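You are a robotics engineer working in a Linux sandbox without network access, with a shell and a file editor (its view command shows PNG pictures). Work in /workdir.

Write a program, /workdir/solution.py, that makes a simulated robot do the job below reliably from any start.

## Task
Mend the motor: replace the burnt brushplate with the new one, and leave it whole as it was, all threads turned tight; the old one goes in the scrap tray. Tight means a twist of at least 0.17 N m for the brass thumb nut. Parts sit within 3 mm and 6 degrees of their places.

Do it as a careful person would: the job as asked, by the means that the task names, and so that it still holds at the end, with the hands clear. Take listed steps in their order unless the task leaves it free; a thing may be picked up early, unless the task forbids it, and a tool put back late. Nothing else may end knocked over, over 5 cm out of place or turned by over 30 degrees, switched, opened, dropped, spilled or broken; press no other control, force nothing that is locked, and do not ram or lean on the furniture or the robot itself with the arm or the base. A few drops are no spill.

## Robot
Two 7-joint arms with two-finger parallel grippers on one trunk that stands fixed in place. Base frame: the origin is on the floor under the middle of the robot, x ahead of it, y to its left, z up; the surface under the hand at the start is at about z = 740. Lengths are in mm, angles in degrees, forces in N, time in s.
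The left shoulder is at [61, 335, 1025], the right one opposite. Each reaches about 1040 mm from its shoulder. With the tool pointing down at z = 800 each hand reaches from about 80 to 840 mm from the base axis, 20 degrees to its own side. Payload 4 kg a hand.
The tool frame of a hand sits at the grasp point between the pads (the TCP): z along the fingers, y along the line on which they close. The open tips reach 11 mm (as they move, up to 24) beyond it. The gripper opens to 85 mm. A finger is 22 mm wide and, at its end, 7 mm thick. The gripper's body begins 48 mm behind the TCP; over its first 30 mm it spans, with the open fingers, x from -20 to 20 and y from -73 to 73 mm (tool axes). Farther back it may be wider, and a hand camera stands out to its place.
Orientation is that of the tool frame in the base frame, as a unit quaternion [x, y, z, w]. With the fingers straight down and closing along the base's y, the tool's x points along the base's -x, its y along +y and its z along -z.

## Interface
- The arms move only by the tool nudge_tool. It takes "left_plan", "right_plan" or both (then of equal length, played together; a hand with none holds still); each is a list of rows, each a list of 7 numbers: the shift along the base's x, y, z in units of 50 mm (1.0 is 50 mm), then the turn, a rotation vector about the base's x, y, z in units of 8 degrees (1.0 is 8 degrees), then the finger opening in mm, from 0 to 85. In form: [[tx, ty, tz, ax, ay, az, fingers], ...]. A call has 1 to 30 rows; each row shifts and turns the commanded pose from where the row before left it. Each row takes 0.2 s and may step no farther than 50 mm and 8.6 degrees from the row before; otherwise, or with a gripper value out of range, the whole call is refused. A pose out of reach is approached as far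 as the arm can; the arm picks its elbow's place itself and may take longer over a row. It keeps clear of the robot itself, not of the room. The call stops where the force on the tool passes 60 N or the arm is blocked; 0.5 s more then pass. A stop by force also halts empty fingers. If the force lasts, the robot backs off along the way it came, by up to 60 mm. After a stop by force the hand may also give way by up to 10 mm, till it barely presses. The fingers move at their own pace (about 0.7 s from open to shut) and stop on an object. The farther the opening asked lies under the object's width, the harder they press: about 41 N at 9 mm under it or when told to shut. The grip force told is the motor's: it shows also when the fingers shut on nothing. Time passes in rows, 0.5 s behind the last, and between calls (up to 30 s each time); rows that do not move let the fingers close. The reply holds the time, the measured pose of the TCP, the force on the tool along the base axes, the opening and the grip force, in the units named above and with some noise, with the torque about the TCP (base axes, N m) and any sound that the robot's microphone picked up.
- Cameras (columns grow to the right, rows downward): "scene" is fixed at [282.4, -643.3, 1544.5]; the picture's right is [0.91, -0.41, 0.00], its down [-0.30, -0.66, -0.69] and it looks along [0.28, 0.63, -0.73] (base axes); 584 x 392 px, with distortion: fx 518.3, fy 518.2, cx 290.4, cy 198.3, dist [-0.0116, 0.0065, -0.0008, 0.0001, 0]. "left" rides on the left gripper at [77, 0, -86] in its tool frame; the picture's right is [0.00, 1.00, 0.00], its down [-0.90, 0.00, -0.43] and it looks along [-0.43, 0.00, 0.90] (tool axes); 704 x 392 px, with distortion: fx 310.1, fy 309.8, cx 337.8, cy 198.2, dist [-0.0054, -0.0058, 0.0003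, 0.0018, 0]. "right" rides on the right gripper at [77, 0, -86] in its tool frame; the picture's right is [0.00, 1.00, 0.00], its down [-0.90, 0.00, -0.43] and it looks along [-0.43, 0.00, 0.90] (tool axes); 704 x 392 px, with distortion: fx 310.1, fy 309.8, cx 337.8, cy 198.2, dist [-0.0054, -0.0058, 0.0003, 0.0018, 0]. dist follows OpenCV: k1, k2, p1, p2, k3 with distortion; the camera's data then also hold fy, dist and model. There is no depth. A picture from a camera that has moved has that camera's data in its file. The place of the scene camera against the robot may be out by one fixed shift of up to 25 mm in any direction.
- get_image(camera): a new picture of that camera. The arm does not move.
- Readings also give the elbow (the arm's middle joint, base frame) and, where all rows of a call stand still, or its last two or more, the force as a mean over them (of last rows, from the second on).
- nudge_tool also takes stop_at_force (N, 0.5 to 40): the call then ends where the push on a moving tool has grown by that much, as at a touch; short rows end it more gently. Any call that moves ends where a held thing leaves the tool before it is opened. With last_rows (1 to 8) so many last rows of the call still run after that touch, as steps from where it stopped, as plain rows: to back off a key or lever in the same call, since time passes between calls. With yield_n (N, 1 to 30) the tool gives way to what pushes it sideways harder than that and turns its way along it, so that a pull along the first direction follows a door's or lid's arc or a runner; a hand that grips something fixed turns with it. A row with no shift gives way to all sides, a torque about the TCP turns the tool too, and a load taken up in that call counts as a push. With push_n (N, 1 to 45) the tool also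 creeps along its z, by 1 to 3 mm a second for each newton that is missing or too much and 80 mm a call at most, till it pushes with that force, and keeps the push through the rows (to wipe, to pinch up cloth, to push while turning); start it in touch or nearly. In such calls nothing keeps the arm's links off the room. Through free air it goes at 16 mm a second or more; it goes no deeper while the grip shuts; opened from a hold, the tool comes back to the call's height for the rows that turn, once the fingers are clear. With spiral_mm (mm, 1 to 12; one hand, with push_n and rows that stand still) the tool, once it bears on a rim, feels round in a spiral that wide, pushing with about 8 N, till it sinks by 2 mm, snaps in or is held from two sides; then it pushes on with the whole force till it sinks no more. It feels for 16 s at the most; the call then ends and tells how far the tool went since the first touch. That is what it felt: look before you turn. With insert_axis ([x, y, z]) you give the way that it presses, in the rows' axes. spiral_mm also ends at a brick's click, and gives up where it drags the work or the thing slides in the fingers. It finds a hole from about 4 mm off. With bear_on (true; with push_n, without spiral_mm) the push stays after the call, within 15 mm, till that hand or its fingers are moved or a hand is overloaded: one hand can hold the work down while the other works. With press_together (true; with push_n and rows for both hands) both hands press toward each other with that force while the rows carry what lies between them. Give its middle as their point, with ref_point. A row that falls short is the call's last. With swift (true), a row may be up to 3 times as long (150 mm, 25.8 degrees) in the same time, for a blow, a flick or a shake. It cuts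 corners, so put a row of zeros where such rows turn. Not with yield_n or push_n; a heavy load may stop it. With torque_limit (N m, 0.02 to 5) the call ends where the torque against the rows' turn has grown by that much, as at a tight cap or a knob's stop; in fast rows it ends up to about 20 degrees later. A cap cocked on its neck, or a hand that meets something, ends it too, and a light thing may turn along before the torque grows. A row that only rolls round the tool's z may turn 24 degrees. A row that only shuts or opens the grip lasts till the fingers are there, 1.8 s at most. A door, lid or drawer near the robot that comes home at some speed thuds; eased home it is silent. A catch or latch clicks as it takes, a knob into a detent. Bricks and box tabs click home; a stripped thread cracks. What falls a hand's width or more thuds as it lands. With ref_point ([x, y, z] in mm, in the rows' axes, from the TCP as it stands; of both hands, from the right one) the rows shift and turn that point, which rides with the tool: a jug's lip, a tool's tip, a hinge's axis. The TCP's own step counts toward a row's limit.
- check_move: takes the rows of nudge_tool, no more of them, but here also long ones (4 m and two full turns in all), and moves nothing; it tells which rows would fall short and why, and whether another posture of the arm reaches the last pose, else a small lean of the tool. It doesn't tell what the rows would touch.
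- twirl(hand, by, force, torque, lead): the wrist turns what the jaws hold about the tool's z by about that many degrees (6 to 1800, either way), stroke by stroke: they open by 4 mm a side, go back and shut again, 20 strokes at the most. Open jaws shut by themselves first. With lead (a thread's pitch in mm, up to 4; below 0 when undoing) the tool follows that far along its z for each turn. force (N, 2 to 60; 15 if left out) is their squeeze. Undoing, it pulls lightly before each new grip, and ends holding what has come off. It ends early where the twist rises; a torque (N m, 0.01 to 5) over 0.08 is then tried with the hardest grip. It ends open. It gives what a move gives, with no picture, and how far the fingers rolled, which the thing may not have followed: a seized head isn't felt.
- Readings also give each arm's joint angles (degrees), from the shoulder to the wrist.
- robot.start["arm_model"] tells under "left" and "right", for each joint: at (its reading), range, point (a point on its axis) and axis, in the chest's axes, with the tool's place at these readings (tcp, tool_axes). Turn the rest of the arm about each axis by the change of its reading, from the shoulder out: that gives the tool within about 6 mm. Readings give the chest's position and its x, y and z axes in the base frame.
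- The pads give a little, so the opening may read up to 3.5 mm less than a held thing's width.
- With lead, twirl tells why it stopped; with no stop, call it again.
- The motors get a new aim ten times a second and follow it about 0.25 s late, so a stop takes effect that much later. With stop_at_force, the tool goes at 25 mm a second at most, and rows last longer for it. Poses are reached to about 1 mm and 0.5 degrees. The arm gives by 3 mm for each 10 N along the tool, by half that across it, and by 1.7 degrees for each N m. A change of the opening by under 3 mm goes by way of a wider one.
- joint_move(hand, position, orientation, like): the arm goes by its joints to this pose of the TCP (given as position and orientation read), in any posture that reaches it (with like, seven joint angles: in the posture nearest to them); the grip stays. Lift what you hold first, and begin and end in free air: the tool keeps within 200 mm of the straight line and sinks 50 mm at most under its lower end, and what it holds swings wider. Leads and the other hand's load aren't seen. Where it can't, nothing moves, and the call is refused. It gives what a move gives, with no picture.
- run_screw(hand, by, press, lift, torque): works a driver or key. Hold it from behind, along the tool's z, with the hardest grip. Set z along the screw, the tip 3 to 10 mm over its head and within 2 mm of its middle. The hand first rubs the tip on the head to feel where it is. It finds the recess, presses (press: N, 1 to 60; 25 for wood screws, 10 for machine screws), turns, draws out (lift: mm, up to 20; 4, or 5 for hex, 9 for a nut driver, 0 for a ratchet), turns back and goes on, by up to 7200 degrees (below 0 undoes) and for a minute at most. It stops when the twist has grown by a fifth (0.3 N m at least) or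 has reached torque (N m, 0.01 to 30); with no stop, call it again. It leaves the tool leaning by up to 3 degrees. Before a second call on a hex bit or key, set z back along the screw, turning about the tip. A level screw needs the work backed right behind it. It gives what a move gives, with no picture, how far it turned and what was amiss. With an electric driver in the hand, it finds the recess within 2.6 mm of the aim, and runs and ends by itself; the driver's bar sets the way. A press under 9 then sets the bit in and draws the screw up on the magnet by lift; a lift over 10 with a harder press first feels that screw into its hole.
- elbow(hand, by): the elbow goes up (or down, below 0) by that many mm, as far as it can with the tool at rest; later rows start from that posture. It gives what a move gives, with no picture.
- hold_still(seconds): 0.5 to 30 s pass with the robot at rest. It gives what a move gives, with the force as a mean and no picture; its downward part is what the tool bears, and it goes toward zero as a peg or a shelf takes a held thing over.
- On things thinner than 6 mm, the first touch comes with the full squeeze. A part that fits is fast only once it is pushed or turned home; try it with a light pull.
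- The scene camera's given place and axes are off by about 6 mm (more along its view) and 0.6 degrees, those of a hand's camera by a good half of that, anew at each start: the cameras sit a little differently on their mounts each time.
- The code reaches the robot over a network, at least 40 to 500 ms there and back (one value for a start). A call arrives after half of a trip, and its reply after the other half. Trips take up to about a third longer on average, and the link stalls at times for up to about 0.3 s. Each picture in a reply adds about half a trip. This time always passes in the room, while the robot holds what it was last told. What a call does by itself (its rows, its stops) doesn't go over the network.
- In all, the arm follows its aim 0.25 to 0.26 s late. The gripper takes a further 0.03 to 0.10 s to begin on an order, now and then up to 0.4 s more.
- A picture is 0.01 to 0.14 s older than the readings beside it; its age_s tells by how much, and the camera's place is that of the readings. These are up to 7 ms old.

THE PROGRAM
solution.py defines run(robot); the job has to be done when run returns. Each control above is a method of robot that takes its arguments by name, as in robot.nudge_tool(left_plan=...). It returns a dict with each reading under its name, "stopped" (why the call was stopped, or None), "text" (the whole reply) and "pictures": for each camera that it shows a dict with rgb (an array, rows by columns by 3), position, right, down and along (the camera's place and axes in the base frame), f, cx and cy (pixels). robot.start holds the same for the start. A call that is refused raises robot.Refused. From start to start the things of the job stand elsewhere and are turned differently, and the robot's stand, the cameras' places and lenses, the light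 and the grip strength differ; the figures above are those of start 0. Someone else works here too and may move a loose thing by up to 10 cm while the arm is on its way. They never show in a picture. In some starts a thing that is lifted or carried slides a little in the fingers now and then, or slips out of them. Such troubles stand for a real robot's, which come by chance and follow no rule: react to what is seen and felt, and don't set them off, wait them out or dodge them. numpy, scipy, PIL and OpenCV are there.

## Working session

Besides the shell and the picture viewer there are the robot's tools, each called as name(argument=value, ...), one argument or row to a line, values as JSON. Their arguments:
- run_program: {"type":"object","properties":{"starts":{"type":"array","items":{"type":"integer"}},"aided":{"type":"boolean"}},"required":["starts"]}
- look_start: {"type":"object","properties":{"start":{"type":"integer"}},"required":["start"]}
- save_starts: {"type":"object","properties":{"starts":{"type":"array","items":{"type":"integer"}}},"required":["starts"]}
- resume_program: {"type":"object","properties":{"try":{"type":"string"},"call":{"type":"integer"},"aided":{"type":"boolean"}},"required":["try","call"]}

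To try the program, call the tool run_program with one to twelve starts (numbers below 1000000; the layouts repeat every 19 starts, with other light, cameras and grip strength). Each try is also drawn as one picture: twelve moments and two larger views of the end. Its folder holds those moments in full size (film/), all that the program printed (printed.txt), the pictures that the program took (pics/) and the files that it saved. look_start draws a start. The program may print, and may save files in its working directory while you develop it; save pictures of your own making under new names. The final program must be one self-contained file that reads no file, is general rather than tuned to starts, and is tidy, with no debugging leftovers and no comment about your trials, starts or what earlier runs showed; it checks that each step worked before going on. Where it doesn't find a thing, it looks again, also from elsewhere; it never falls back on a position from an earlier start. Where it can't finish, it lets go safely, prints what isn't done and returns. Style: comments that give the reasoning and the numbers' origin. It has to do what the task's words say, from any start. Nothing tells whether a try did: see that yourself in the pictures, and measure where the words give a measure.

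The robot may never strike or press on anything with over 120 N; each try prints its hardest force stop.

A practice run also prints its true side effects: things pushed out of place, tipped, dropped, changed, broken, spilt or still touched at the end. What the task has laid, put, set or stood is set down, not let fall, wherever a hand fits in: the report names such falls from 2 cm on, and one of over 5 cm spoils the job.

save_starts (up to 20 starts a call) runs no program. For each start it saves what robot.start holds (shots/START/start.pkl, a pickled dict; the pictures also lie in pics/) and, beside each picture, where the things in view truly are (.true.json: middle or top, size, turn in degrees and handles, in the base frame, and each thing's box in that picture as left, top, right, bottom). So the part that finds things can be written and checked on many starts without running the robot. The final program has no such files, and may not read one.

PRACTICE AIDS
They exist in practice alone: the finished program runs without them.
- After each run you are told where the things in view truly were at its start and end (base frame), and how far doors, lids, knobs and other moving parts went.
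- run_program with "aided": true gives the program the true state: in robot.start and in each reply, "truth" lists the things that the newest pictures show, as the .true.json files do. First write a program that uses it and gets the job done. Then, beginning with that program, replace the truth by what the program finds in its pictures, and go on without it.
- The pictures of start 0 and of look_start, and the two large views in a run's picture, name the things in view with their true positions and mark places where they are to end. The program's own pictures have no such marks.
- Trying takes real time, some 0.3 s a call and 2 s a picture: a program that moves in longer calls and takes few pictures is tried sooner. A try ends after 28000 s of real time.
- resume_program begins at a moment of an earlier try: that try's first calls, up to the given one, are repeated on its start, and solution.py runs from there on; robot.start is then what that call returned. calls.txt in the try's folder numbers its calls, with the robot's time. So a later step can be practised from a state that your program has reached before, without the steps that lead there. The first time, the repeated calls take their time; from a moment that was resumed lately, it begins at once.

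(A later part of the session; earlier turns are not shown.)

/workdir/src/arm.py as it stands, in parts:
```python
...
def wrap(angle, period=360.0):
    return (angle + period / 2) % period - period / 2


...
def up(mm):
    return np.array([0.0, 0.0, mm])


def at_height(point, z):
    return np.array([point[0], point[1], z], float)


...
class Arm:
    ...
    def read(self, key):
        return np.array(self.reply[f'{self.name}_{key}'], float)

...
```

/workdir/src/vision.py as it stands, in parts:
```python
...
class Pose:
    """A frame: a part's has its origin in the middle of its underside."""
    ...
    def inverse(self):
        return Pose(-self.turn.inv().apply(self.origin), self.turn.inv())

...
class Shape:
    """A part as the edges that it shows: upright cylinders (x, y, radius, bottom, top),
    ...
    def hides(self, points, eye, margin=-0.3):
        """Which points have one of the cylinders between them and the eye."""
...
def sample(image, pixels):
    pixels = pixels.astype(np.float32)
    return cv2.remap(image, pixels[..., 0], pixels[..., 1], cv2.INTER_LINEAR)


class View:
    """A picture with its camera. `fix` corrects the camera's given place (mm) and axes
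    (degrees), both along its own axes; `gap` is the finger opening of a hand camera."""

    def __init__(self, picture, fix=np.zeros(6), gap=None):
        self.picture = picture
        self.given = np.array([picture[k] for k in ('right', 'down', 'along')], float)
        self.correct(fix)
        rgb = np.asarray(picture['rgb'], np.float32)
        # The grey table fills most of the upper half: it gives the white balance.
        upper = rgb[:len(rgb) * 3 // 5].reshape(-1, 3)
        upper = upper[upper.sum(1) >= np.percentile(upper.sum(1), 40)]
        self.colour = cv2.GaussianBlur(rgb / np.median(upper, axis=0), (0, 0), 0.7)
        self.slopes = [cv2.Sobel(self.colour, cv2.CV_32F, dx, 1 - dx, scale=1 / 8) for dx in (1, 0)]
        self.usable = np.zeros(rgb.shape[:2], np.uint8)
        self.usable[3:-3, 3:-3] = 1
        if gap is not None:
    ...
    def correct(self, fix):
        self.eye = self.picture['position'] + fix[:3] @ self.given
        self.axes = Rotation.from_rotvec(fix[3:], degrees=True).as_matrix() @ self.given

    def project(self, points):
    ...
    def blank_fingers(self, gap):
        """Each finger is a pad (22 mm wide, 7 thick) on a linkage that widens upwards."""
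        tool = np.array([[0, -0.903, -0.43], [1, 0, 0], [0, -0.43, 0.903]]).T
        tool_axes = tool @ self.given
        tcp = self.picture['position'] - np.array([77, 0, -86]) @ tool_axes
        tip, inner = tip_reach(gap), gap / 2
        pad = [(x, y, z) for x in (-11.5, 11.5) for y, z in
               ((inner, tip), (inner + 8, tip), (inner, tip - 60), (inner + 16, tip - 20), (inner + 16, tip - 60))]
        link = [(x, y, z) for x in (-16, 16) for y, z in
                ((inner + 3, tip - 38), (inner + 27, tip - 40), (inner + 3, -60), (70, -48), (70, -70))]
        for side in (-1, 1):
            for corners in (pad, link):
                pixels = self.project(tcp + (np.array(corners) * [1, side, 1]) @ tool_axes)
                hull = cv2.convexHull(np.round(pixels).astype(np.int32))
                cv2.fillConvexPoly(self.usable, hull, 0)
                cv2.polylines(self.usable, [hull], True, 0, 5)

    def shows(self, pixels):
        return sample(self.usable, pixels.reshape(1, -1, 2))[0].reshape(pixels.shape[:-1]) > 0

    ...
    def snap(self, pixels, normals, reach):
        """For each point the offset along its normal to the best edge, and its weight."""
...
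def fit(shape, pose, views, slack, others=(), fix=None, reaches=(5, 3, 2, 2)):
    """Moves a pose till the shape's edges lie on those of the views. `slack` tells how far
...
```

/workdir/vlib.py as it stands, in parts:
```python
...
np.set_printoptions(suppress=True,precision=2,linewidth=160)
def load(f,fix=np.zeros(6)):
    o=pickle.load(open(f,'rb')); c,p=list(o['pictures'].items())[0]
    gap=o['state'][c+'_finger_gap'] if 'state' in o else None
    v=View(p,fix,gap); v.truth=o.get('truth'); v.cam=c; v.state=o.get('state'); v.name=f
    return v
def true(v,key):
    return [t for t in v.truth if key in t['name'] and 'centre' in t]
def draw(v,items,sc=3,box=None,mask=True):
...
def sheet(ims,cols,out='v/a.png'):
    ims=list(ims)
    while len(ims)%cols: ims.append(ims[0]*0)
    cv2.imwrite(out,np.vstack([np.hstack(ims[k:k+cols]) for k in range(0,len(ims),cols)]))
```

View /workdir/v/a.png

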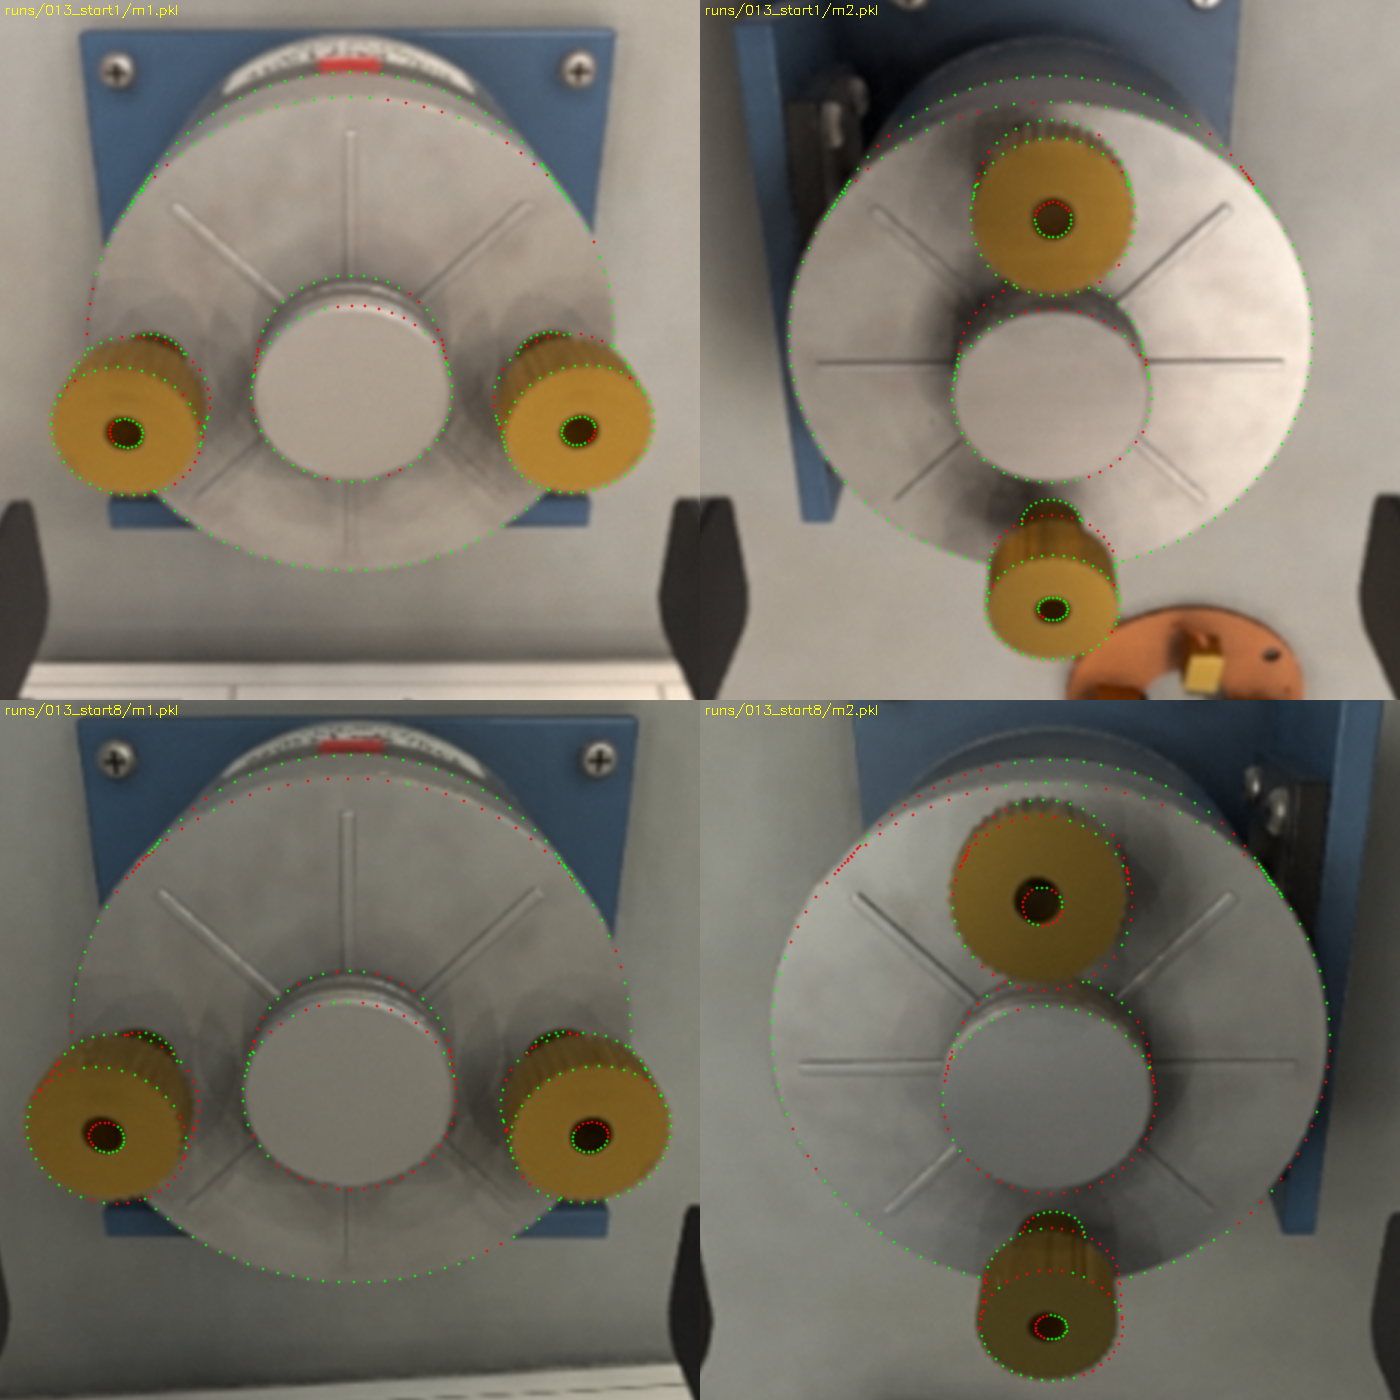

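```bash
cd /workdir && cat > t2.py <<'E'
exec(open('vlib.py').read())
def hole(v,P):
    S=Shape([(0,0,12.3,14,26)],[(0,0,3,26)])
    g=v.picture['rgb'].astype('f4').mean(2); u=v.project(P)
    x,y=np.round(u).astype(int); R=16
    w=cv2.GaussianBlur(g,(0,0),2.5)-cv2.GaussianBlur(g,(0,0),7)
    w=w/cv2.GaussianBlur(g,(0,0),7)
    sub=w[y-R:y+R+1,x-R:x+R+1]; j,i=np.unravel_index(sub.argmin(),sub.shape); x+=i-R;y+=j-R
    c=np.array([x,y],float)
    for it in range(3):
        a=np.linspace(0,2*np.pi,32,endpoint=False); n=np.c_[np.cos(a),np.sin(a)]
        off,wt=v.snap(c+5.5*n,n,4); pts=c+(5.5+off)[:,None]*n
        e=cv2.fitEllipse(pts.astype('f4')); c=np.array(e[0])
    return c,e[1]
for s in (1,2,4,8,9):
    vs=[load(f'runs/013_start{s}/m{i}.pkl') for i in range(6)]
    N=[np.array(t['centre'])+[0,0,13] for t in true(vs[0],'nut')]
    print(s,[t['centre'] for t in true(vs[0],'nut')+true(vs[0],'cover')], vs[0].picture['f'],vs[0].picture['cx'],vs[0].picture['cy'])
    obs=[[hole(v,n)[0] for n in N] for v in vs]
    def res(x,free):
        r=[]
        for v,o in zip(vs,obs):
            v.correct(x[:6]); r.append(v.project(np.array(N)+([x[6],x[7],0] if free else 0))-o)
        return np.r_[np.ravel(r),x[:3]/3*.2,x[3:6]/.4*.2,x[6:]*.01]
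    for free in (0,1):
        o=least_squares(res,np.zeros(8),args=(free,)); print(o.x,np.sqrt((o.fun[:24]**2).mean()).round(2))
    print(o.fun[:24].reshape(6,4))
    for v in vs:
        st=v.state; c=v.cam; R=Rotation.from_quat(st[c+'_orientation'])
        print('   ',R.inv().apply(v.picture['position']-np.array(st[c+'_position'])),R.inv().apply(v.picture['along'])*100,v.picture['age_s'])
E
python3 t2.py
```

```text
1 [[585.0, 38.0, 850.0], [585.0, -38.0, 850.0], [585.0, 0.0, 831.0]] 310.1 337.8 198.2
[-1.65  0.08 -7.51 -0.37 -0.47 -0.25  0.    0.  ] 0.58
[-1.27 -0.34 -7.34 -0.2  -0.3  -0.23  0.38 -0.28] 0.09
[[ 0.04 -0.04  0.1   0.02]
 [-0.07  0.07  0.1   0.19]
 [ 0.05 -0.16  0.06 -0.09]
 [-0.12  0.03  0.08  0.11]
 [-0.   -0.14 -0.08  0.02]
 [-0.11 -0.03 -0.02  0.02]]
    [ 76.5  -0.5 -85.4] [-43.12   0.03  90.22] 0.024
    [ 76.5  -0.4 -85. ] [-43.11   0.08  90.23] 0.043
    [ 77.28  -0.22 -85.21] [-43.    -0.24  90.28] 0.032
    [ 77.07   0.69 -85.15] [-43.01  -0.08  90.27] 0.038
    [ 75.9    0.27 -85.6 ] [-42.98   0.22  90.29] 0.017
    [ 77.45  -0.72 -85.07] [-43.1    0.1   90.24] 0.031
2 [[635.0, 88.0, 850.0], [635.0, 12.0, 850.0], [635.0, 50.0, 831.0]] 310.1 337.8 198.2
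[ 1.46  0.96 -4.47  0.63 -0.56  0.16  0.    0.  ] 0.84
[ 2.36  1.44 -4.7   0.4  -0.21  0.19 -0.46 -0.5 ] 0.14
[[ 0.06  0.06  0.07  0.12]
 [ 0.16  0.02 -0.07 -0.01]
 [-0.03  0.09 -0.    0.22]
 [-0.03  0.15  0.05  0.04]
 [ 0.14 -0.04  0.13 -0.12]
 [-0.24 -0.3  -0.21 -0.23]]
    [ 77.5  -0.6 -85.5] [-43.03  -0.03  90.27] 0.023
    [ 77.4  -0.4 -85.4] [-43.08  -0.05  90.25] 0.04
    [ 77.3   0.4 -84.3] [-43.1    0.1   90.23] 0.021
    [ 76.43   0.17 -84.85] [-43.05   0.03  90.26] 0.045
    [ 76.96   0.12 -85.22] [-43.13  -0.19  90.22] 0.044
    [ 77.59  -0.5  -85.52] [-43.05   0.03  90.27] 0.045
4 [[635.0, 138.0, 850.0], [635.0, 62.0, 850.0], [635.0, 100.0, 831.0]] 310.1 337.8 198.2
[-1.02  3.56 -0.67 -0.06  0.41  0.48  0.    0.  ] 1.17
[-2.52  3.73 -0.57 -0.11 -0.22  0.39 -0.14  0.9 ] 0.17
[[-0.08 -0.03  0.13 -0.03]
 [-0.1   0.3   0.15  0.26]
 [ 0.1  -0.12 -0.07 -0.29]
 [-0.14  0.25 -0.1   0.35]
 [ 0.06 -0.2   0.21 -0.13]
 [-0.11 -0.17 -0.02 -0.17]]
    [ 77.23   0.55 -85.15] [-43.08  -0.02  90.25] 0.026
    [ 78.     0.33 -85.3 ] [-43.18  -0.14  90.2 ] 0.021
    [ 76.06   0.4  -85.22] [-42.88  -0.31  90.34] 0.038
    [ 77.    -1.06 -84.9 ] [-42.99   0.08  90.29] 0.026
    [ 77.38  -0.14 -85.11] [-43.02  -0.13  90.27] 0.023
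    [ 76.7    0.51 -85.07] [-43.11  -0.06  90.23] 0.027
8 [[685.0, -12.0, 850.0], [685.0, -88.0, 850.0], [685.0, -50.0, 831.0]] 310.1 337.8 198.2
[ 8.21 -0.77  4.82  0.99  1.75  0.19  0.    0.  ] 3.56
[ 4.77  0.85  4.15  0.19  0.27  0.04 -1.59  2.26] 0.1
[[-0.03  0.08 -0.03  0.05]
 [ 0.01 -0.13 -0.01  0.04]
 [-0.    0.17  0.09  0.13]
 [-0.13 -0.12  0.04  0.13]
 [-0.13 -0.16  0.02  0.09]
 [ 0.11 -0.21  0.04 -0.05]]
    [ 78.77   2.4  -86.24] [-43.1    0.07  90.23] 0.036
    [ 78.3   1.6 -87. ] [-43.07   0.12  90.25] 0.046
    [ 78.87  -1.92 -86.71] [-42.93   0.12  90.31] 0.05
    [ 74.99  -2.12 -86.6 ] [-43.1   -0.05  90.24] 0.034
    [ 75.16   1.37 -87.11] [-43.05   0.    90.26] 0.034
    [ 78.7    0.92 -87.18] [-43.02   0.12  90.27] 0.024
9 [[635.0, 38.0, 850.0], [635.0, -38.0, 850.0], [635.0, 0.0, 831.0]] 310.1 337.8 198.2
[-0.47 -3.52  1.41  0.41  0.34  0.39  0.    0.  ] 1.04
[-1.49 -3.23  1.43  0.29 -0.11  0.33 -0.26  0.73] 0.29
[[-0.11 -0.04 -0.1  -0.06]
 [-0.28  0.1  -0.07 -0.07]
 [ 0.1  -0.15  0.05 -0.02]
 [ 0.44  0.1   0.33  0.05]
 [-0.34 -0.83 -0.15 -0.08]
 [-0.2   0.53  0.28  0.51]]
    [ 77.2   0.7 -85.2] [-43.08   0.03  90.24] 0.11
    [ 77.2   0.5 -85. ] [-43.09   0.05  90.24] 0.101
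    [ 76.54   0.42 -85.08] [-43.14  -0.16  90.22] 0.103
    [ 76.43  -0.58 -84.95] [-42.91  -0.15  90.33] 0.102
    [ 77.58  -0.44 -85.31] [-43.06   0.11  90.25] 0.086
    [ 77.03   0.37 -85.18] [-42.99   0.05  90.28] 0.086
```

```bash
cd /workdir && cat > t3.py <<'E'
exec(open('vlib.py').read())
TOOL=np.array([[0, -0.903, -0.43], [1, 0, 0], [0, -0.43, 0.903]]).T
def delta(p,st,c):
    A=TOOL@np.array([p['right'],p['down'],p['along']])
    R=Rotation.from_quat(st[c+'_orientation'])
    return p['position']-np.array(st[c+'_position'])-np.array([77,0,-86])@A,(Rotation.from_matrix(A.T)*R.inv()).as_rotvec(degrees=True)
for s in (1,8,9):
    o=pickle.load(open(f'shots/{s}/start.pkl','rb'))
    for c in ('left','right'): print(s,'start',c,*delta(o['pictures'][c],o,c))
    for n in 'm0 m1 m2 m3 m4 m5 p0 p1'.split():
        v=load(f'runs/013_start{s}/{n}.pkl'); print('  ',n,v.cam,*delta(v.picture,v.state,v.cam))
for f in sorted(glob.glob('runs/00[89]*/*.pkl')+glob.glob('runs/010*/*.pkl'))[::3]:
    v=load(f); print(f,v.state['right_position'],*delta(v.picture,v.state,v.cam))
for s in range(19):
    o=pickle.load(open(f'shots/{s}/start.pkl','rb'))
    print(s,*[delta(o['pictures'][c],o,c)[0] for c in ('left','right')],[o['pictures'][c]['f'] for c in ('left','right','scene')])
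E
python3 t3.py
```

```text
1 start left [-112.36  -37.55  -18.29] [-37.67  37.5  166.12]
1 start right [-111.19  -38.31  -16.49] [-37.65  37.47 166.13]
   m0 left [-112.48  -37.47  -17.87] [-37.66  37.51 166.13]
   m1 left [-112.48  -37.33  -18.29] [-37.66  37.47 166.15]
   m2 left [  37.55 -113.35  -18.27] [-36.89 -37.84 166.13]
   m3 left [113.35  35.96 -17.81] [ 37.09 -37.78 166.24]
   m4 left [-36.78 111.96 -17.61] [ 37.68  37.61 166.05]
   m5 left [-90.79 -77.76 -18.08] [-49.11  20.86 166.16]
   p0 left [-112.26  -37.52  -18.51] [-38.02  37.13 166.09]
   p1 left [-112.61  -37.28  -18.21] [-37.8   37.1  166.08]
8 start left [-113.05  -36.39  -18.08] [-37.6   37.44 166.19]
8 start right [-114.3   -34.89  -16.54] [-37.64  37.37 166.15]
   m0 right [-114.8   -34.54  -16.81] [-37.32  37.48 166.23]
   m1 right [-114.35  -35.23  -16.3 ] [-37.6   37.42 166.14]
   m2 right [-38.26 115.19 -16.71] [ 37.47  37.57 166.28]
   m3 right [111.18  38.66 -16.54] [ 37.46 -38.19 166.12]
   m4 right [  35.19 -111.3   -16.4 ] [-37.83 -37.93 166.16]
   m5 right [-119.76   10.62  -16.62] [-21.17  48.65 166.06]
   p0 right [-114.45  -34.98  -16.69] [-37.92  37.4  166.02]
   p1 right [-114.74  -34.39  -16.89] [-37.91  37.48 166.09]
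9 start left [-113.21  -36.69  -17.97] [-37.64  37.51 166.17]
9 start right [-115.02  -35.81  -16.35] [-37.63  37.54 166.15]
   m0 left [-113.19  -36.33  -18.05] [-37.65  37.54 166.18]
   m1 left [-113.18  -36.53  -18.26] [-37.66  37.53 166.19]
   m2 left [  36.97 -112.5   -17.83] [-37.54 -37.28 166.14]
   m3 left [112.76  37.33 -18.5 ] [ 37.68 -37.38 166.09]
   m4 left [-37.2  113.61 -18.3 ] [ 36.72  37.82 166.24]
   m5 left [-90.6  -76.83 -18.74] [-49.98  20.02 166.1 ]
   p0 left [-113.49  -36.7   -17.73] [-36.68  37.63 166.32]
   p1 left [-113.16  -36.52  -17.22] [-36.69  37.82 166.24]
runs/008_start0/bare0.pkl [637.8, -53.5, 881.1] [-37.43 110.88 -14.9 ] [ 38.58  37.3  166.22]
runs/008_start0/disc1.pkl [634.6, -49.5, 856.1] [-36.12 110.86 -15.96] [ 38.03  36.71 166.28]
runs/008_start0/disc4.pkl [429.2, -90.8, 810.1] [-37.07 110.84 -16.99] [ 37.58  38.2  166.01]
runs/008_start0/new2.pkl [519.1, 128.5, 873.5] [-106.69  -52.92  -15.48] [-41.58  33.47 166.05]
runs/008_start0/old1.pkl [636.2, -49.9, 836.3] [-105.71   52.25  -16.4 ] [  0.46  53.67 166.04]
runs/008_start0/old4.pkl [654.1, -321.6, 880.0] [-105.14   51.86  -16.7 ] [ -0.58  52.75 166.34]
runs/009_start0/new4.pkl [634.1, -48.0, 872.4] [-103.42   54.96  -16.8 ] [  0.91  53.1  166.13]
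runs/010_start0/cover4.pkl [429.3, -203.8, 809.7] [-36.85 110.57 -16.35] [ 37.86  38.45 165.95]
runs/010_start0/cover7.pkl [635.7, -51.2, 864.0] [-36.98 110.48 -16.95] [ 37.59  38.14 166.04]
runs/010_start0/disc7.pkl [635.5, -51.2, 879.2] [-36.81 110.47 -16.97] [ 37.51  38.49 165.88]
runs/010_start0/nut2.pkl [637.1, -90.4, 892.9] [-92.99 -75.99 -16.92] [-49.14  22.19 165.97]
0 [-113.16  -37.8   -18.05] [-112.63  -39.32  -16.57] [310.1, 310.1, 518.3]
1 [-112.36  -37.55  -18.29] [-111.19  -38.31  -16.49] [310.1, 310.1, 518.3]
2 [-112.98  -37.32  -17.93] [-113.76  -38.93  -16.53] [310.1, 310.1, 422.7]
3 [-113.13  -36.79  -18.19] [-114.26  -36.95  -16.68] [310.1, 310.1, 518.3]
4 [-113.09  -36.52  -18.52] [-114.7   -35.59  -16.17] [310.1, 310.1, 478.6]
5 [-113.6   -36.99  -17.89] [-114.56  -37.85  -16.22] [310.1, 310.1, 435.3]
6 [-113.19  -36.65  -17.91] [-114.44  -35.59  -16.35] [310.1, 310.1, 518.3]
7 [-113.72  -37.36  -17.84] [-113.81  -39.29  -16.52] [310.1, 310.1, 459.7]
8 [-113.05  -36.39  -18.08] [-114.3   -34.89  -16.54] [310.1, 310.1, 518.3]
9 [-113.21  -36.69  -17.97] [-115.02  -35.81  -16.35] [310.1, 310.1, 518.3]
10 [-112.64  -37.59  -17.99] [-111.01  -38.51  -16.25] [310.1, 310.1, 485.6]
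11 [-113.51  -37.42  -17.64] [-113.73  -38.79  -16.52] [310.1, 310.1, 445.4]
12 [-112.3   -37.16  -17.85] [-111.07  -36.06  -16.69] [310.1, 310.1, 482.2]
13 [-113.59  -37.28  -18.03] [-114.45  -38.67  -16.46] [310.1, 310.1, 518.3]
14 [-112.02  -37.36  -18.16] [-111.02  -36.04  -16.28] [310.1, 310.1, 518.3]
15 [-112.66  -37.52  -18.26] [-110.65  -36.7   -16.27] [310.1, 310.1, 484.5]
16 [-113.56  -36.63  -17.88] [-115.19  -37.09  -16.57] [310.1, 310.1, 400.0]
17 [-112.82  -36.77  -17.48] [-114.49  -36.45  -16.41] [310.1, 310.1, 518.3]
18 [-113.61  -36.83  -17.98] [-114.76  -37.36  -16.95] [310.1, 310.1, 507.3]
```

```bash
cd /workdir && sed -i 's/\[0, -0.43, 0.903\]\]).T/[0, -0.43, 0.903]])/' t3.py src/vision.py && python3 t3.py
```

```text
1 start left [ 0.75 -0.56 -0.89] [ 0.02 -0.09  0.01]
1 start right [ 1.92 -1.33  0.89] [ 0.04 -0.07  0.01]
   m0 left [ 0.63 -0.46 -0.5 ] [ 0.01 -0.08  0.01]
   m1 left [ 0.62 -0.3  -0.91] [ 0.04 -0.07  0.03]
   m2 left [ 0.53 -0.26 -0.8 ] [ 0.01 -0.1  -0.12]
   m3 left [ 0.04 -0.63 -0.85] [0.06 0.01 0.02]
   m4 left [ 0.47 -1.1  -0.42] [ 0.01 -0.16 -0.03]
   m5 left [-0.1  -0.65 -0.86] [ 0.03 -0.06  0.11]
   p0 left [ 0.79 -0.42 -0.87] [-0.   -0.07 -0.04]
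   p1 left [ 0.46 -0.25 -0.6 ] [ 0.01 -0.16 -0.07]
8 start left [ 0.06  0.65 -0.77] [ 0.06 -0.03  0.04]
8 start right [-1.17  2.08  0.88] [ 0.11 -0.07  0.01]
   m0 right [-1.66  2.48  0.33] [ 0.03 -0.07  0.03]
   m1 right [-1.21  1.71  1.05] [ 0.08 -0.05 -0.01]
   m2 right [-1.73  1.93  0.65] [ 0.04 -0.02  0.11]
   m3 right [-2.12  2.13  0.67] [0.08 0.07 0.09]
   m4 right [-1.46  1.9   1.15] [ 0.03 -0.07  0.15]
   m5 right [-1.16  1.53  1.18] [ 0.1  -0.06 -0.08]
   p0 right [-1.32  1.89  0.92] [ 0.09 -0.06 -0.04]
   p1 right [-1.61  2.42  0.75] [ 0.08 -0.07  0.04]
9 start left [-0.1   0.39 -0.65] [ 0.01 -0.05  0.05]
9 start right [-1.9   1.23  0.95] [-0.01 -0.05  0.03]
   m0 left [-0.11  0.76 -0.73] [-0.01 -0.06  0.06]
   m1 left [-0.1   0.59 -0.93] [-0.   -0.06  0.07]
   m2 left [-0.22  0.6  -0.81] [ 0.09 -0.07 -0.07]
   m3 left [-0.5   0.79 -1.13] [ 0.05 -0.05 -0.1 ]
   m4 left [-0.34  0.5  -0.64] [-0.04 -0.08 -0.01]
   m5 left [-0.22  0.48 -0.82] [-0.05 -0.02  0.17]
   p0 left [-0.26  0.29 -1.06] [-0.06 -0.09 -0.01]
   p1 left [ 0.07  0.46 -0.52] [ 0.03 -0.11 -0.01]
runs/008_start0/bare0.pkl [637.8, -53.5, 881.1] [ 0.13 -2.16  1.75] [ 0.09 -0.08  0.24]
runs/008_start0/disc1.pkl [634.6, -49.5, 856.1] [ 0.22 -2.56  0.85] [-0.07  0.01  0.07]
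runs/008_start0/disc4.pkl [429.2, -90.8, 810.1] [ 0.27 -2.13  0.57] [-0.05  0.1   0.  ]
runs/008_start0/new2.pkl [519.1, 128.5, 873.5] [ 1.03 -2.14  1.28] [0.1  0.03 0.  ]
runs/008_start0/old1.pkl [636.2, -49.9, 836.3] [ 0.17 -2.09  0.95] [ 0.03 -0.08  0.1 ]
runs/008_start0/old4.pkl [654.1, -321.6, 880.0] [ 0.82 -2.28  0.75] [0.01 0.1  0.04]
runs/009_start0/new4.pkl [634.1, -48.0, 872.4] [ 0.64 -2.69  0.98] [ 0.03  0.04 -0.03]
runs/010_start0/cover4.pkl [429.3, -203.8, 809.7] [ 0.33 -2.43  1.37] [ 0.05 -0.1   0.09]
runs/010_start0/cover7.pkl [635.7, -51.2, 864.0] [ 0.08 -2.57  0.7 ] [-0.08  0.04  0.04]
runs/010_start0/disc7.pkl [635.5, -51.2, 879.2] [ 0.34 -2.54  0.77] [ 0.04  0.04 -0.08]
runs/010_start0/nut2.pkl [637.1, -90.4, 892.9] [ 0.31 -2.17  0.77] [-0.06  0.04  0.05]
0 [-0.07 -0.63 -0.81] [ 0.44 -2.2   0.73] [310.1, 310.1, 518.3]
1 [ 0.75 -0.56 -0.89] [ 1.92 -1.33  0.89] [310.1, 310.1, 518.3]
2 [ 0.17 -0.36 -0.68] [-0.62 -1.92  0.74] [310.1, 310.1, 422.7]
3 [-0.05  0.29 -0.7 ] [-1.22  0.16  0.84] [310.1, 310.1, 518.3]
4 [-0.    0.5  -1.04] [-1.57  1.39  1.19] [310.1, 310.1, 478.6]
5 [-0.5   0.16 -0.81] [-1.46 -0.71  0.93] [310.1, 310.1, 435.3]
6 [-0.11  0.51 -0.65] [-1.35  1.49  1.01] [310.1, 310.1, 518.3]
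7 [-0.63 -0.19 -0.65] [-0.69 -2.35  0.88] [310.1, 310.1, 459.7]
8 [ 0.06  0.65 -0.77] [-1.17  2.08  0.88] [310.1, 310.1, 518.3]
9 [-0.1   0.39 -0.65] [-1.9   1.23  0.95] [310.1, 310.1, 518.3]
10 [ 0.49 -0.6  -0.65] [ 2.12 -1.5   1.  ] [310.1, 310.1, 485.6]
11 [-0.37 -0.37 -0.59] [-0.59 -1.8   0.68] [310.1, 310.1, 445.4]
12 [ 0.8  -0.05 -0.55] [2.03 0.97 0.69] [310.1, 310.1, 482.2]
13 [-0.47 -0.24 -0.8 ] [-1.34 -1.59  0.82] [310.1, 310.1, 518.3]
14 [ 1.07 -0.3  -0.85] [2.1  0.98 1.05] [310.1, 310.1, 518.3]
15 [ 0.42 -0.33 -1.1 ] [2.44 0.48 0.91] [310.1, 310.1, 484.5]
16 [-0.45  0.34 -0.48] [-2.07 -0.19  0.98] [310.1, 310.1, 400.0]
17 [ 0.29  0.27 -0.23] [-1.38  0.59  0.89] [310.1, 310.1, 518.3]
18 [-0.47  0.14 -0.7 ] [-1.63 -0.48  0.54] [310.1, 310.1, 507.3]
```

```bash
cd /workdir && python3 - <<'E'
s=open('src/vision.py').read()
s=s.replace('''class View:
    """A picture with its camera. `fix` corrects the camera's given place (mm) and axes
    (degrees), both along its own axes; `gap` is the finger opening of a hand camera."""

    def __init__(self, picture, fix=np.zeros(6), gap=None):
        self.picture = picture
        self.given = np.array([picture[k] for k in ('right', 'down', 'along')], float)
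        self.correct(fix)
''','''def camera_axes(picture):
    return np.array([picture[key] for key in ('right', 'down', 'along')], float)


def tool_by_camera(picture):
    """The tool frame that a hand camera's given place implies (mount data from the manual)."""
    axes = np.array([[0, -0.903, -0.43], [1, 0, 0], [0, -0.43, 0.903]]) @ camera_axes(picture)
    return Pose(picture['position'] - np.array([77, 0, -86]) @ axes, Rotation.from_matrix(axes.T))


class View:
    """A picture with its camera. For a hand camera, `gap` is the finger opening, `shift` takes
    the given place into the frame of the arm's readings, and `fix` corrects the mount: place
    (mm) and axes (degrees), along the camera's own axes."""

    def __init__(self, picture, gap=None, shift=np.zeros(3), fix=np.zeros(6)):
        self.picture = dict(picture, position=picture['position'] + shift)
        self.given = camera_axes(picture)
        self.correct(fix)
''')
s=s.replace('''        tool = np.array([[0, -0.903, -0.43], [1, 0, 0], [0, -0.43, 0.903]])
        tool_axes = tool @ self.given
        tcp = self.picture['position'] - np.array([77, 0, -86]) @ tool_axes
''','''        self.tool = tool_by_camera(self.picture)
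''')
s=s.replace("self.project(tcp + (np.array(corners) * [1, side, 1]) @ tool_axes)","self.project(self.tool(np.array(corners) * [1, side, 1]))")
open('src/vision.py','w').write(s)
s=open('vlib.py').read()
s=s.replace("def load(f,fix=np.zeros(6)):","def load(f,fix=np.zeros(6),shift=np.zeros(3)):").replace("View(p,fix,gap)","View(p,gap,shift,fix)")
s+='''
def shift_of(files):
    d=[]
    for f in files:
        o=pickle.load(open(f,'rb')); c,p=list(o['pictures'].items())[0]
        d.append(np.array(o['state'][c+'_position'])-tool_by_camera(p).origin)
    return np.mean(d,0)
def circle_fit(items,x,y,r,z,shape,reach=2.5,fixz=False,name='',sel=None):
    """items: (view,pose); fits radius and height of one circle"""
    a=np.linspace(0,2*np.pi,120,endpoint=False); u=np.c_[np.cos(a),np.sin(a),0*a]; t=np.c_[-np.sin(a),np.cos(a),0*a]
    P=lambda r,z:u*r+[x,y,z]
    for it in range(4):
        M=[]
        for v,po in items:
            px=v.project(po(P(r,z))); al=v.project(po(P(r,z)+.1*t))-px; n=al[:,::-1]*[1,-1]/np.hypot(*al.T)[:,None]
            ok=v.shows(px)&~shape.hides(P(r,z),po.inverse()(v.eye),-1.0)
            if ok.sum()<3: continue
            off,w=v.snap(px[ok],n[ok],reach); M.append((v,po,ok,px[ok]+off[:,None]*n[ok],n[ok],w))
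        f=lambda q:np.concatenate([((v.project(po(P(q[0],q[1])[ok]))-tg)*n).sum(1)*w for v,po,ok,tg,n,w in M]+[[(q[1]-z)*(1000 if fixz else .1)]])
        o=least_squares(f,[r,z],loss='cauchy',f_scale=.5); r,z=o.x
    w=np.concatenate([m[5] for m in M])
    print(f'{name} r {r:.2f} z {z:.2f} med|res| {np.median(np.abs(o.fun[:-1][w>.3])):.2f} clear {np.mean(w>.3):.2f} n {len(w)}')
'''
open('vlib.py','w').write(s)
E
cat > t4.py <<'E'
exec(open('t2.py').read().split('for s in')[0])
items=[]; fixes={}
for s in (1,2,4,8,9):
    fs=[f'runs/013_start{s}/m{i}.pkl' for i in range(6)]; sh=shift_of(fs)
    vs=[load(f,shift=sh) for f in fs]
    N=[np.array(t['centre'])+[0,0,13] for t in true(vs[0],'nut')]
    obs=[[hole(v,n)[0] for n in N] for v in vs]
    def res(x):
        r=[]
        for v,o in zip(vs,obs):
            v.correct(x[:6]); r.append(v.project(np.array(N)+[x[6],x[7],0])-o)
        return np.r_[np.ravel(r),x[:3]/3*.2,x[3:6]/.4*.2,x[6:]*.01]
    o=least_squares(res,np.zeros(8)); res(o.x); print(s,o.x,np.sqrt((o.fun[:24]**2).mean()).round(2)); fixes[s]=(o.x[:6],sh)
    items+=[(v,Pose(at_height(np.mean(N,0)+[*o.x[6:],0],812))) for v in vs]
pickle.dump(fixes,open('fixes.pkl','wb'))
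S=Shape([(0,0,50.5,0,25),(0,0,18,25,39)]+[d for y in (-38,38) for d in ((0,y,12.5,39,51),(0,y,6.25,25,39))],[(0,y,2.75,51) for y in (-38,38)])
for n,c in dict(rimtop=(0,0,50.5,25),rimbot=(0,0,50.5,0),boss=(0,0,18,39),bossbot=(0,0,18,25)).items(): circle_fit(items,*c,S,name=n)
for y in (-38,38):
    for n,c in dict(hole=(2.75,51),head=(12.5,51),headbot=(12.5,39),neck=(6.25,25)).items(): circle_fit(items,0,y,*c,S,name=n)
items=[]
for s in (1,2,4,8,9):
    for n in ('p0','p1'):
        v=load(f'runs/013_start{s}/{n}.pkl',*fixes[s]); t=true(v,'new')[0]
        S=Shape([(0,0,43.5,0,3)],[(0,0,15,3),(0,38,3.5,3),(0,-38,3.5,3)])
        p,sup,_=fit(S,Pose(at_height(t['centre'],740),yaw=t['yaw']+90),[v],[3,3,0,0,0,3]); print(p.origin[:2]-t['centre'][:2],wrap(p.yaw-t['yaw']-90).__round__(1),round(sup,2))
        items.append((v,p))
for n,c in dict(rim=(0,0,43.5,3),mid=(0,0,15,3),h1=(0,38,3.5,3),h2=(0,-38,3.5,3)).items(): circle_fit(items,*c,S,name=n)
def ortho(v,p,z,R=50,k=6):
    g=(np.arange(2*R*k)+.5)/k-R; X,Y=np.meshgrid(g,-g); im=sample(v.picture['rgb'],v.project(p(np.stack([X,Y,0*X+z],-1).reshape(-1,3))).reshape(*X.shape,2))[...,::-1].copy()
    for a in range(-40,41,10):
        for b in range(-40,41,10): cv2.circle(im,(int((a+R)*k),int((R-b)*k)),1,(255,255,0),-1)
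    return im
sheet([np.mean([ortho(v,p*Pose([0,0,0],yaw=a),z) for v,p in items[1::2]],0).astype('u1') for z,a in ((15,0),(13,45),(11,45),(15,45))],2)
E
python3 t4.py
```

```text
1 [-1.27 -0.64 -6.69 -0.2  -0.3  -0.23  0.02  0.28] 0.09
2 [ 2.36  1.09 -3.97  0.4  -0.21  0.19 -0.06 -0.13] 0.14
4 [-2.52  3.37  0.19 -0.12 -0.22  0.39  0.04  0.33] 0.17
8 [ 4.77  1.21  3.4   0.19  0.28  0.04 -0.04  0.31] 0.1
9 [-1.49 -3.59  2.2   0.29 -0.11  0.33 -0.01  0.11] 0.29
rimtop r 50.38 z 24.59 med|res| 0.31 clear 0.96 n 3061
rimbot r 50.53 z 2.26 med|res| 0.38 clear 0.99 n 1241
boss r 17.52 z 38.55 med|res| 0.42 clear 0.99 n 3600
bossbot r 17.92 z 24.77 med|res| 0.48 clear 0.94 n 1825
hole r 3.18 z 51.02 med|res| 0.13 clear 1.00 n 3600
head r 12.21 z 50.86 med|res| 0.21 clear 0.94 n 3600
headbot r 12.38 z 40.56 med|res| 0.30 clear 0.99 n 2061
neck r 7.17 z 26.19 med|res| 0.20 clear 1.00 n 1155
hole r 3.17 z 51.05 med|res| 0.17 clear 1.00 n 3600
head r 12.20 z 50.95 med|res| 0.21 clear 0.98 n 3600
headbot r 12.31 z 40.46 med|res| 0.28 clear 1.00 n 2046
neck r 7.07 z 26.08 med|res| 0.21 clear 1.00 n 1209
[-0.66  0.43] 0.4 0.73
[-0.74  0.46] 0.6 0.6
[-0.02 -0.01] 0.1 0.63
[-0.13  0.04] 1.2 0.56
[-0.4  0.2] 0.1 0.68
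[-0.29  0.17] -0.1 0.55
[-0.39 -0.25] 0.1 0.61
[-0.59 -0.06] 0.2 0.44
[-0.52 -0.33] -0.1 0.57
[-0.51 -0.22] -0.9 0.54
rim r 44.28 z 3.94 med|res| 0.21 clear 0.99 n 1200
mid r 14.91 z 3.53 med|res| 0.34 clear 1.00 n 1200
h1 r 3.36 z 4.63 med|res| 0.33 clear 1.00 n 1200
h2 r 3.37 z 5.02 med|res| 0.23 clear 1.00 n 1200
```

View /workdir/v/a.png

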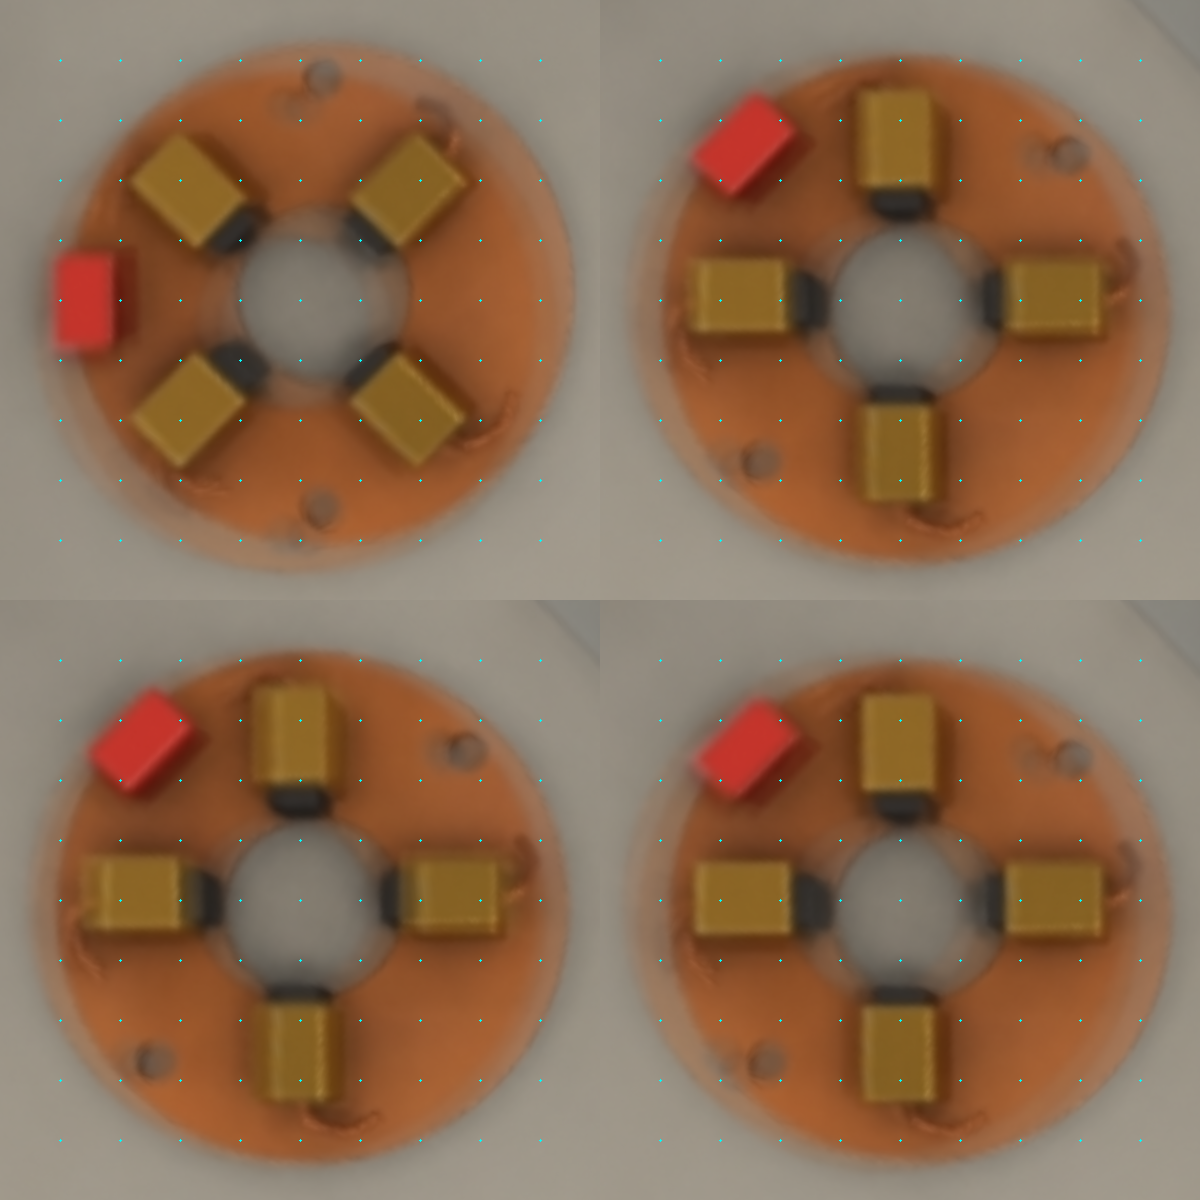

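```bash
cd /workdir && cat > t5.py <<'E'
exec(open('vlib.py').read())
sh=shift_of(glob.glob('runs/00[89]*/*.pkl')+glob.glob('runs/010*/*.pkl')); print(sh)
COVER=Shape([(0,0,50.45,2.2,24.7),(0,0,17.6,24.7,38.7)],[(0,y,3.5,24.7) for y in (-38,38)])
vs=[load(f'runs/006_start0/in{i}.pkl',shift=sh) for i in range(4)]+[load('runs/010_start0/cover8.pkl',shift=sh)]
print(true(vs[0],'cover'),true(vs[-1],'cover'))
p,sup,fix=fit(COVER,Pose([635,-50,812]),vs,[1,1,0,0,0,3],fix=np.zeros(6),reaches=(12,9,7,5,3,3,2,2,2)); print(p.origin,p.yaw,sup,fix)
F=pickle.load(open('fixes.pkl','rb')); F[0]=(fix,sh); pickle.dump(F,open('fixes.pkl','wb'))
ims=[draw(v,[(COVER,p)],2,460) for v in vs[:3]]
DISC=Shape([(0,0,31,0,2),(0,0,10,2,10)],[(0,0,5.5,10)])
items=[]
for f in ['007_start0/in0','007_start0/in1','007_start0/in2','007_start0/in3','008_start0/disc0','008_start0/disc4','009_start0/disc5','008_start0/bare0']:
    v=load(f'runs/{f}.pkl',fix,sh); t=true(v,'disc')[0]; 
    p,sup,_=fit(DISC,Pose(np.array(t['centre'])-up(5)),[v],[2,2,0,0,0,0]); print(f,t['centre'],t['size'],p.origin,sup); items.append((v,p))
for n,c in dict(rim=(0,0,31,2),hub=(0,0,10,10),hubbot=(0,0,10,2),hole=(0,0,5.5,10)).items(): circle_fit(items,*c,DISC,name=n,reach=3)
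ims+=[draw(v,[(DISC,p)],3,460) for v,p in items[:1]+items[4:6]]
items=[]
for f in ['010_start0/cover4','010_start0/cover5','010_start0/cover6','007_start0/cover3']:
    v=load(f'runs/{f}.pkl',fix,sh); t=true(v,'cover')[0]; 
    p,sup,_=fit(COVER,Pose(np.array(t['centre'])-up(19.5)),[v],[2,2,2,1,1,3]); print(f,t['centre'],t['yaw'],t['tilt'],p.origin,p.yaw,p.tilt,sup); items.append((v,p))
for n,c in dict(h1=(0,38,3.5,24.7),h2=(0,-38,3.5,24.7),rim=(0,0,50.4,24.7),bot=(0,0,50.4,2),boss=(0,0,17.6,38.7)).items(): circle_fit(items,*c,COVER,name=n,reach=3,fixz=n[0]=='h')
ims+=[draw(v,[(COVER,p)],2,460) for v,p in items[:3]]
sheet(ims,3)
E
python3 t5.py
```

```text
[-0.44  2.41 -0.95]
[{'name': 'motor end cover', 'centre': [635.0, -50.0, 831.0], 'size': [101.0, 101.0, 39.0], 'yaw': -90.0, 'tilt': 0, 'foot_top_z': [812.0, 851.0]}] [{'name': 'motor end cover', 'centre': [635.0, -50.0, 831.0], 'size': [101.0, 101.0, 39.0], 'yaw': -91.0, 'tilt': 0, 'foot_top_z': [812.0, 851.0]}]
[634.84 -49.58 812.  ] -0.3193968973884697 0.7543904230117556 [ 3.04  1.87 -4.79 -0.12 -0.41 -0.2 ]
007_start0/in0 [635.0, -50.0, 835.0] [62.0, 62.0, 10.0] [634.55 -49.45 830.  ] 0.8598665754118788
007_start0/in1 [635.0, -50.0, 835.0] [62.0, 62.0, 10.0] [634.64 -49.8  830.  ] 0.8941340397706055
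007_start0/in2 [635.0, -50.0, 835.0] [62.0, 62.0, 10.0] [634.82 -49.73 830.  ] 0.6601209521122818
007_start0/in3 [635.0, -50.0, 835.0] [62.0, 62.0, 10.0] [635.05 -49.82 830.  ] 0.61246287536115
008_start0/disc0 [635.0, -50.0, 835.0] [62.0, 62.0, 10.0] [634.56 -49.56 830.  ] 0.8486672601809341
008_start0/disc4 [430.0, -89.0, 745.0] [62.0, 62.0, 10.0] [429.51 -89.07 740.  ] 0.8334472174462052
009_start0/disc5 [635.0, -50.0, 859.0] [62.0, 62.0, 10.0] [634.87 -49.68 854.  ] 0.7910644020264257
008_start0/bare0 [430.0, -89.0, 745.0] [62.0, 62.0, 10.0] [430.52 -89.05 740.  ] 0.7590703369514146
rim r 30.98 z 1.04 med|res| 0.29 clear 1.00 n 863
hub r 9.90 z 9.85 med|res| 0.30 clear 0.99 n 911
hubbot r 9.92 z 1.75 med|res| 0.33 clear 0.97 n 552
hole r 5.81 z 10.39 med|res| 0.39 clear 0.94 n 960
010_start0/cover4 [428.0, -201.0, 759.0] -90.0 0 [ 428.22 -201.19  739.72] 0.22737793336935586 0.6808094855902204 0.8278264967757926
010_start0/cover5 [429.0, -201.0, 759.0] -90.0 0 [ 429.37 -201.06  739.49] 0.19102193005828058 0.5732471476413096 0.8149981791478138
010_start0/cover6 [635.0, -49.0, 873.0] -90.0 0 [635.08 -48.98 853.77] 0.21245631484352043 0.1405825889191236 0.8117078750364578
007_start0/cover3 [435.0, -202.0, 759.0] -90.0 0 [ 434.6  -201.71  738.29] -0.03127640773072833 1.2777229979593994 0.8811459873364207
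h1 r 3.54 z 24.70 med|res| 0.21 clear 1.00 n 480
h2 r 3.51 z 24.70 med|res| 0.28 clear 1.00 n 480
rim r 50.42 z 24.62 med|res| 0.25 clear 0.97 n 394
bot r 50.75 z -0.40 med|res| 0.47 clear 0.98 n 165
boss r 17.80 z 38.57 med|res| 0.20 clear 0.92 n 397
```

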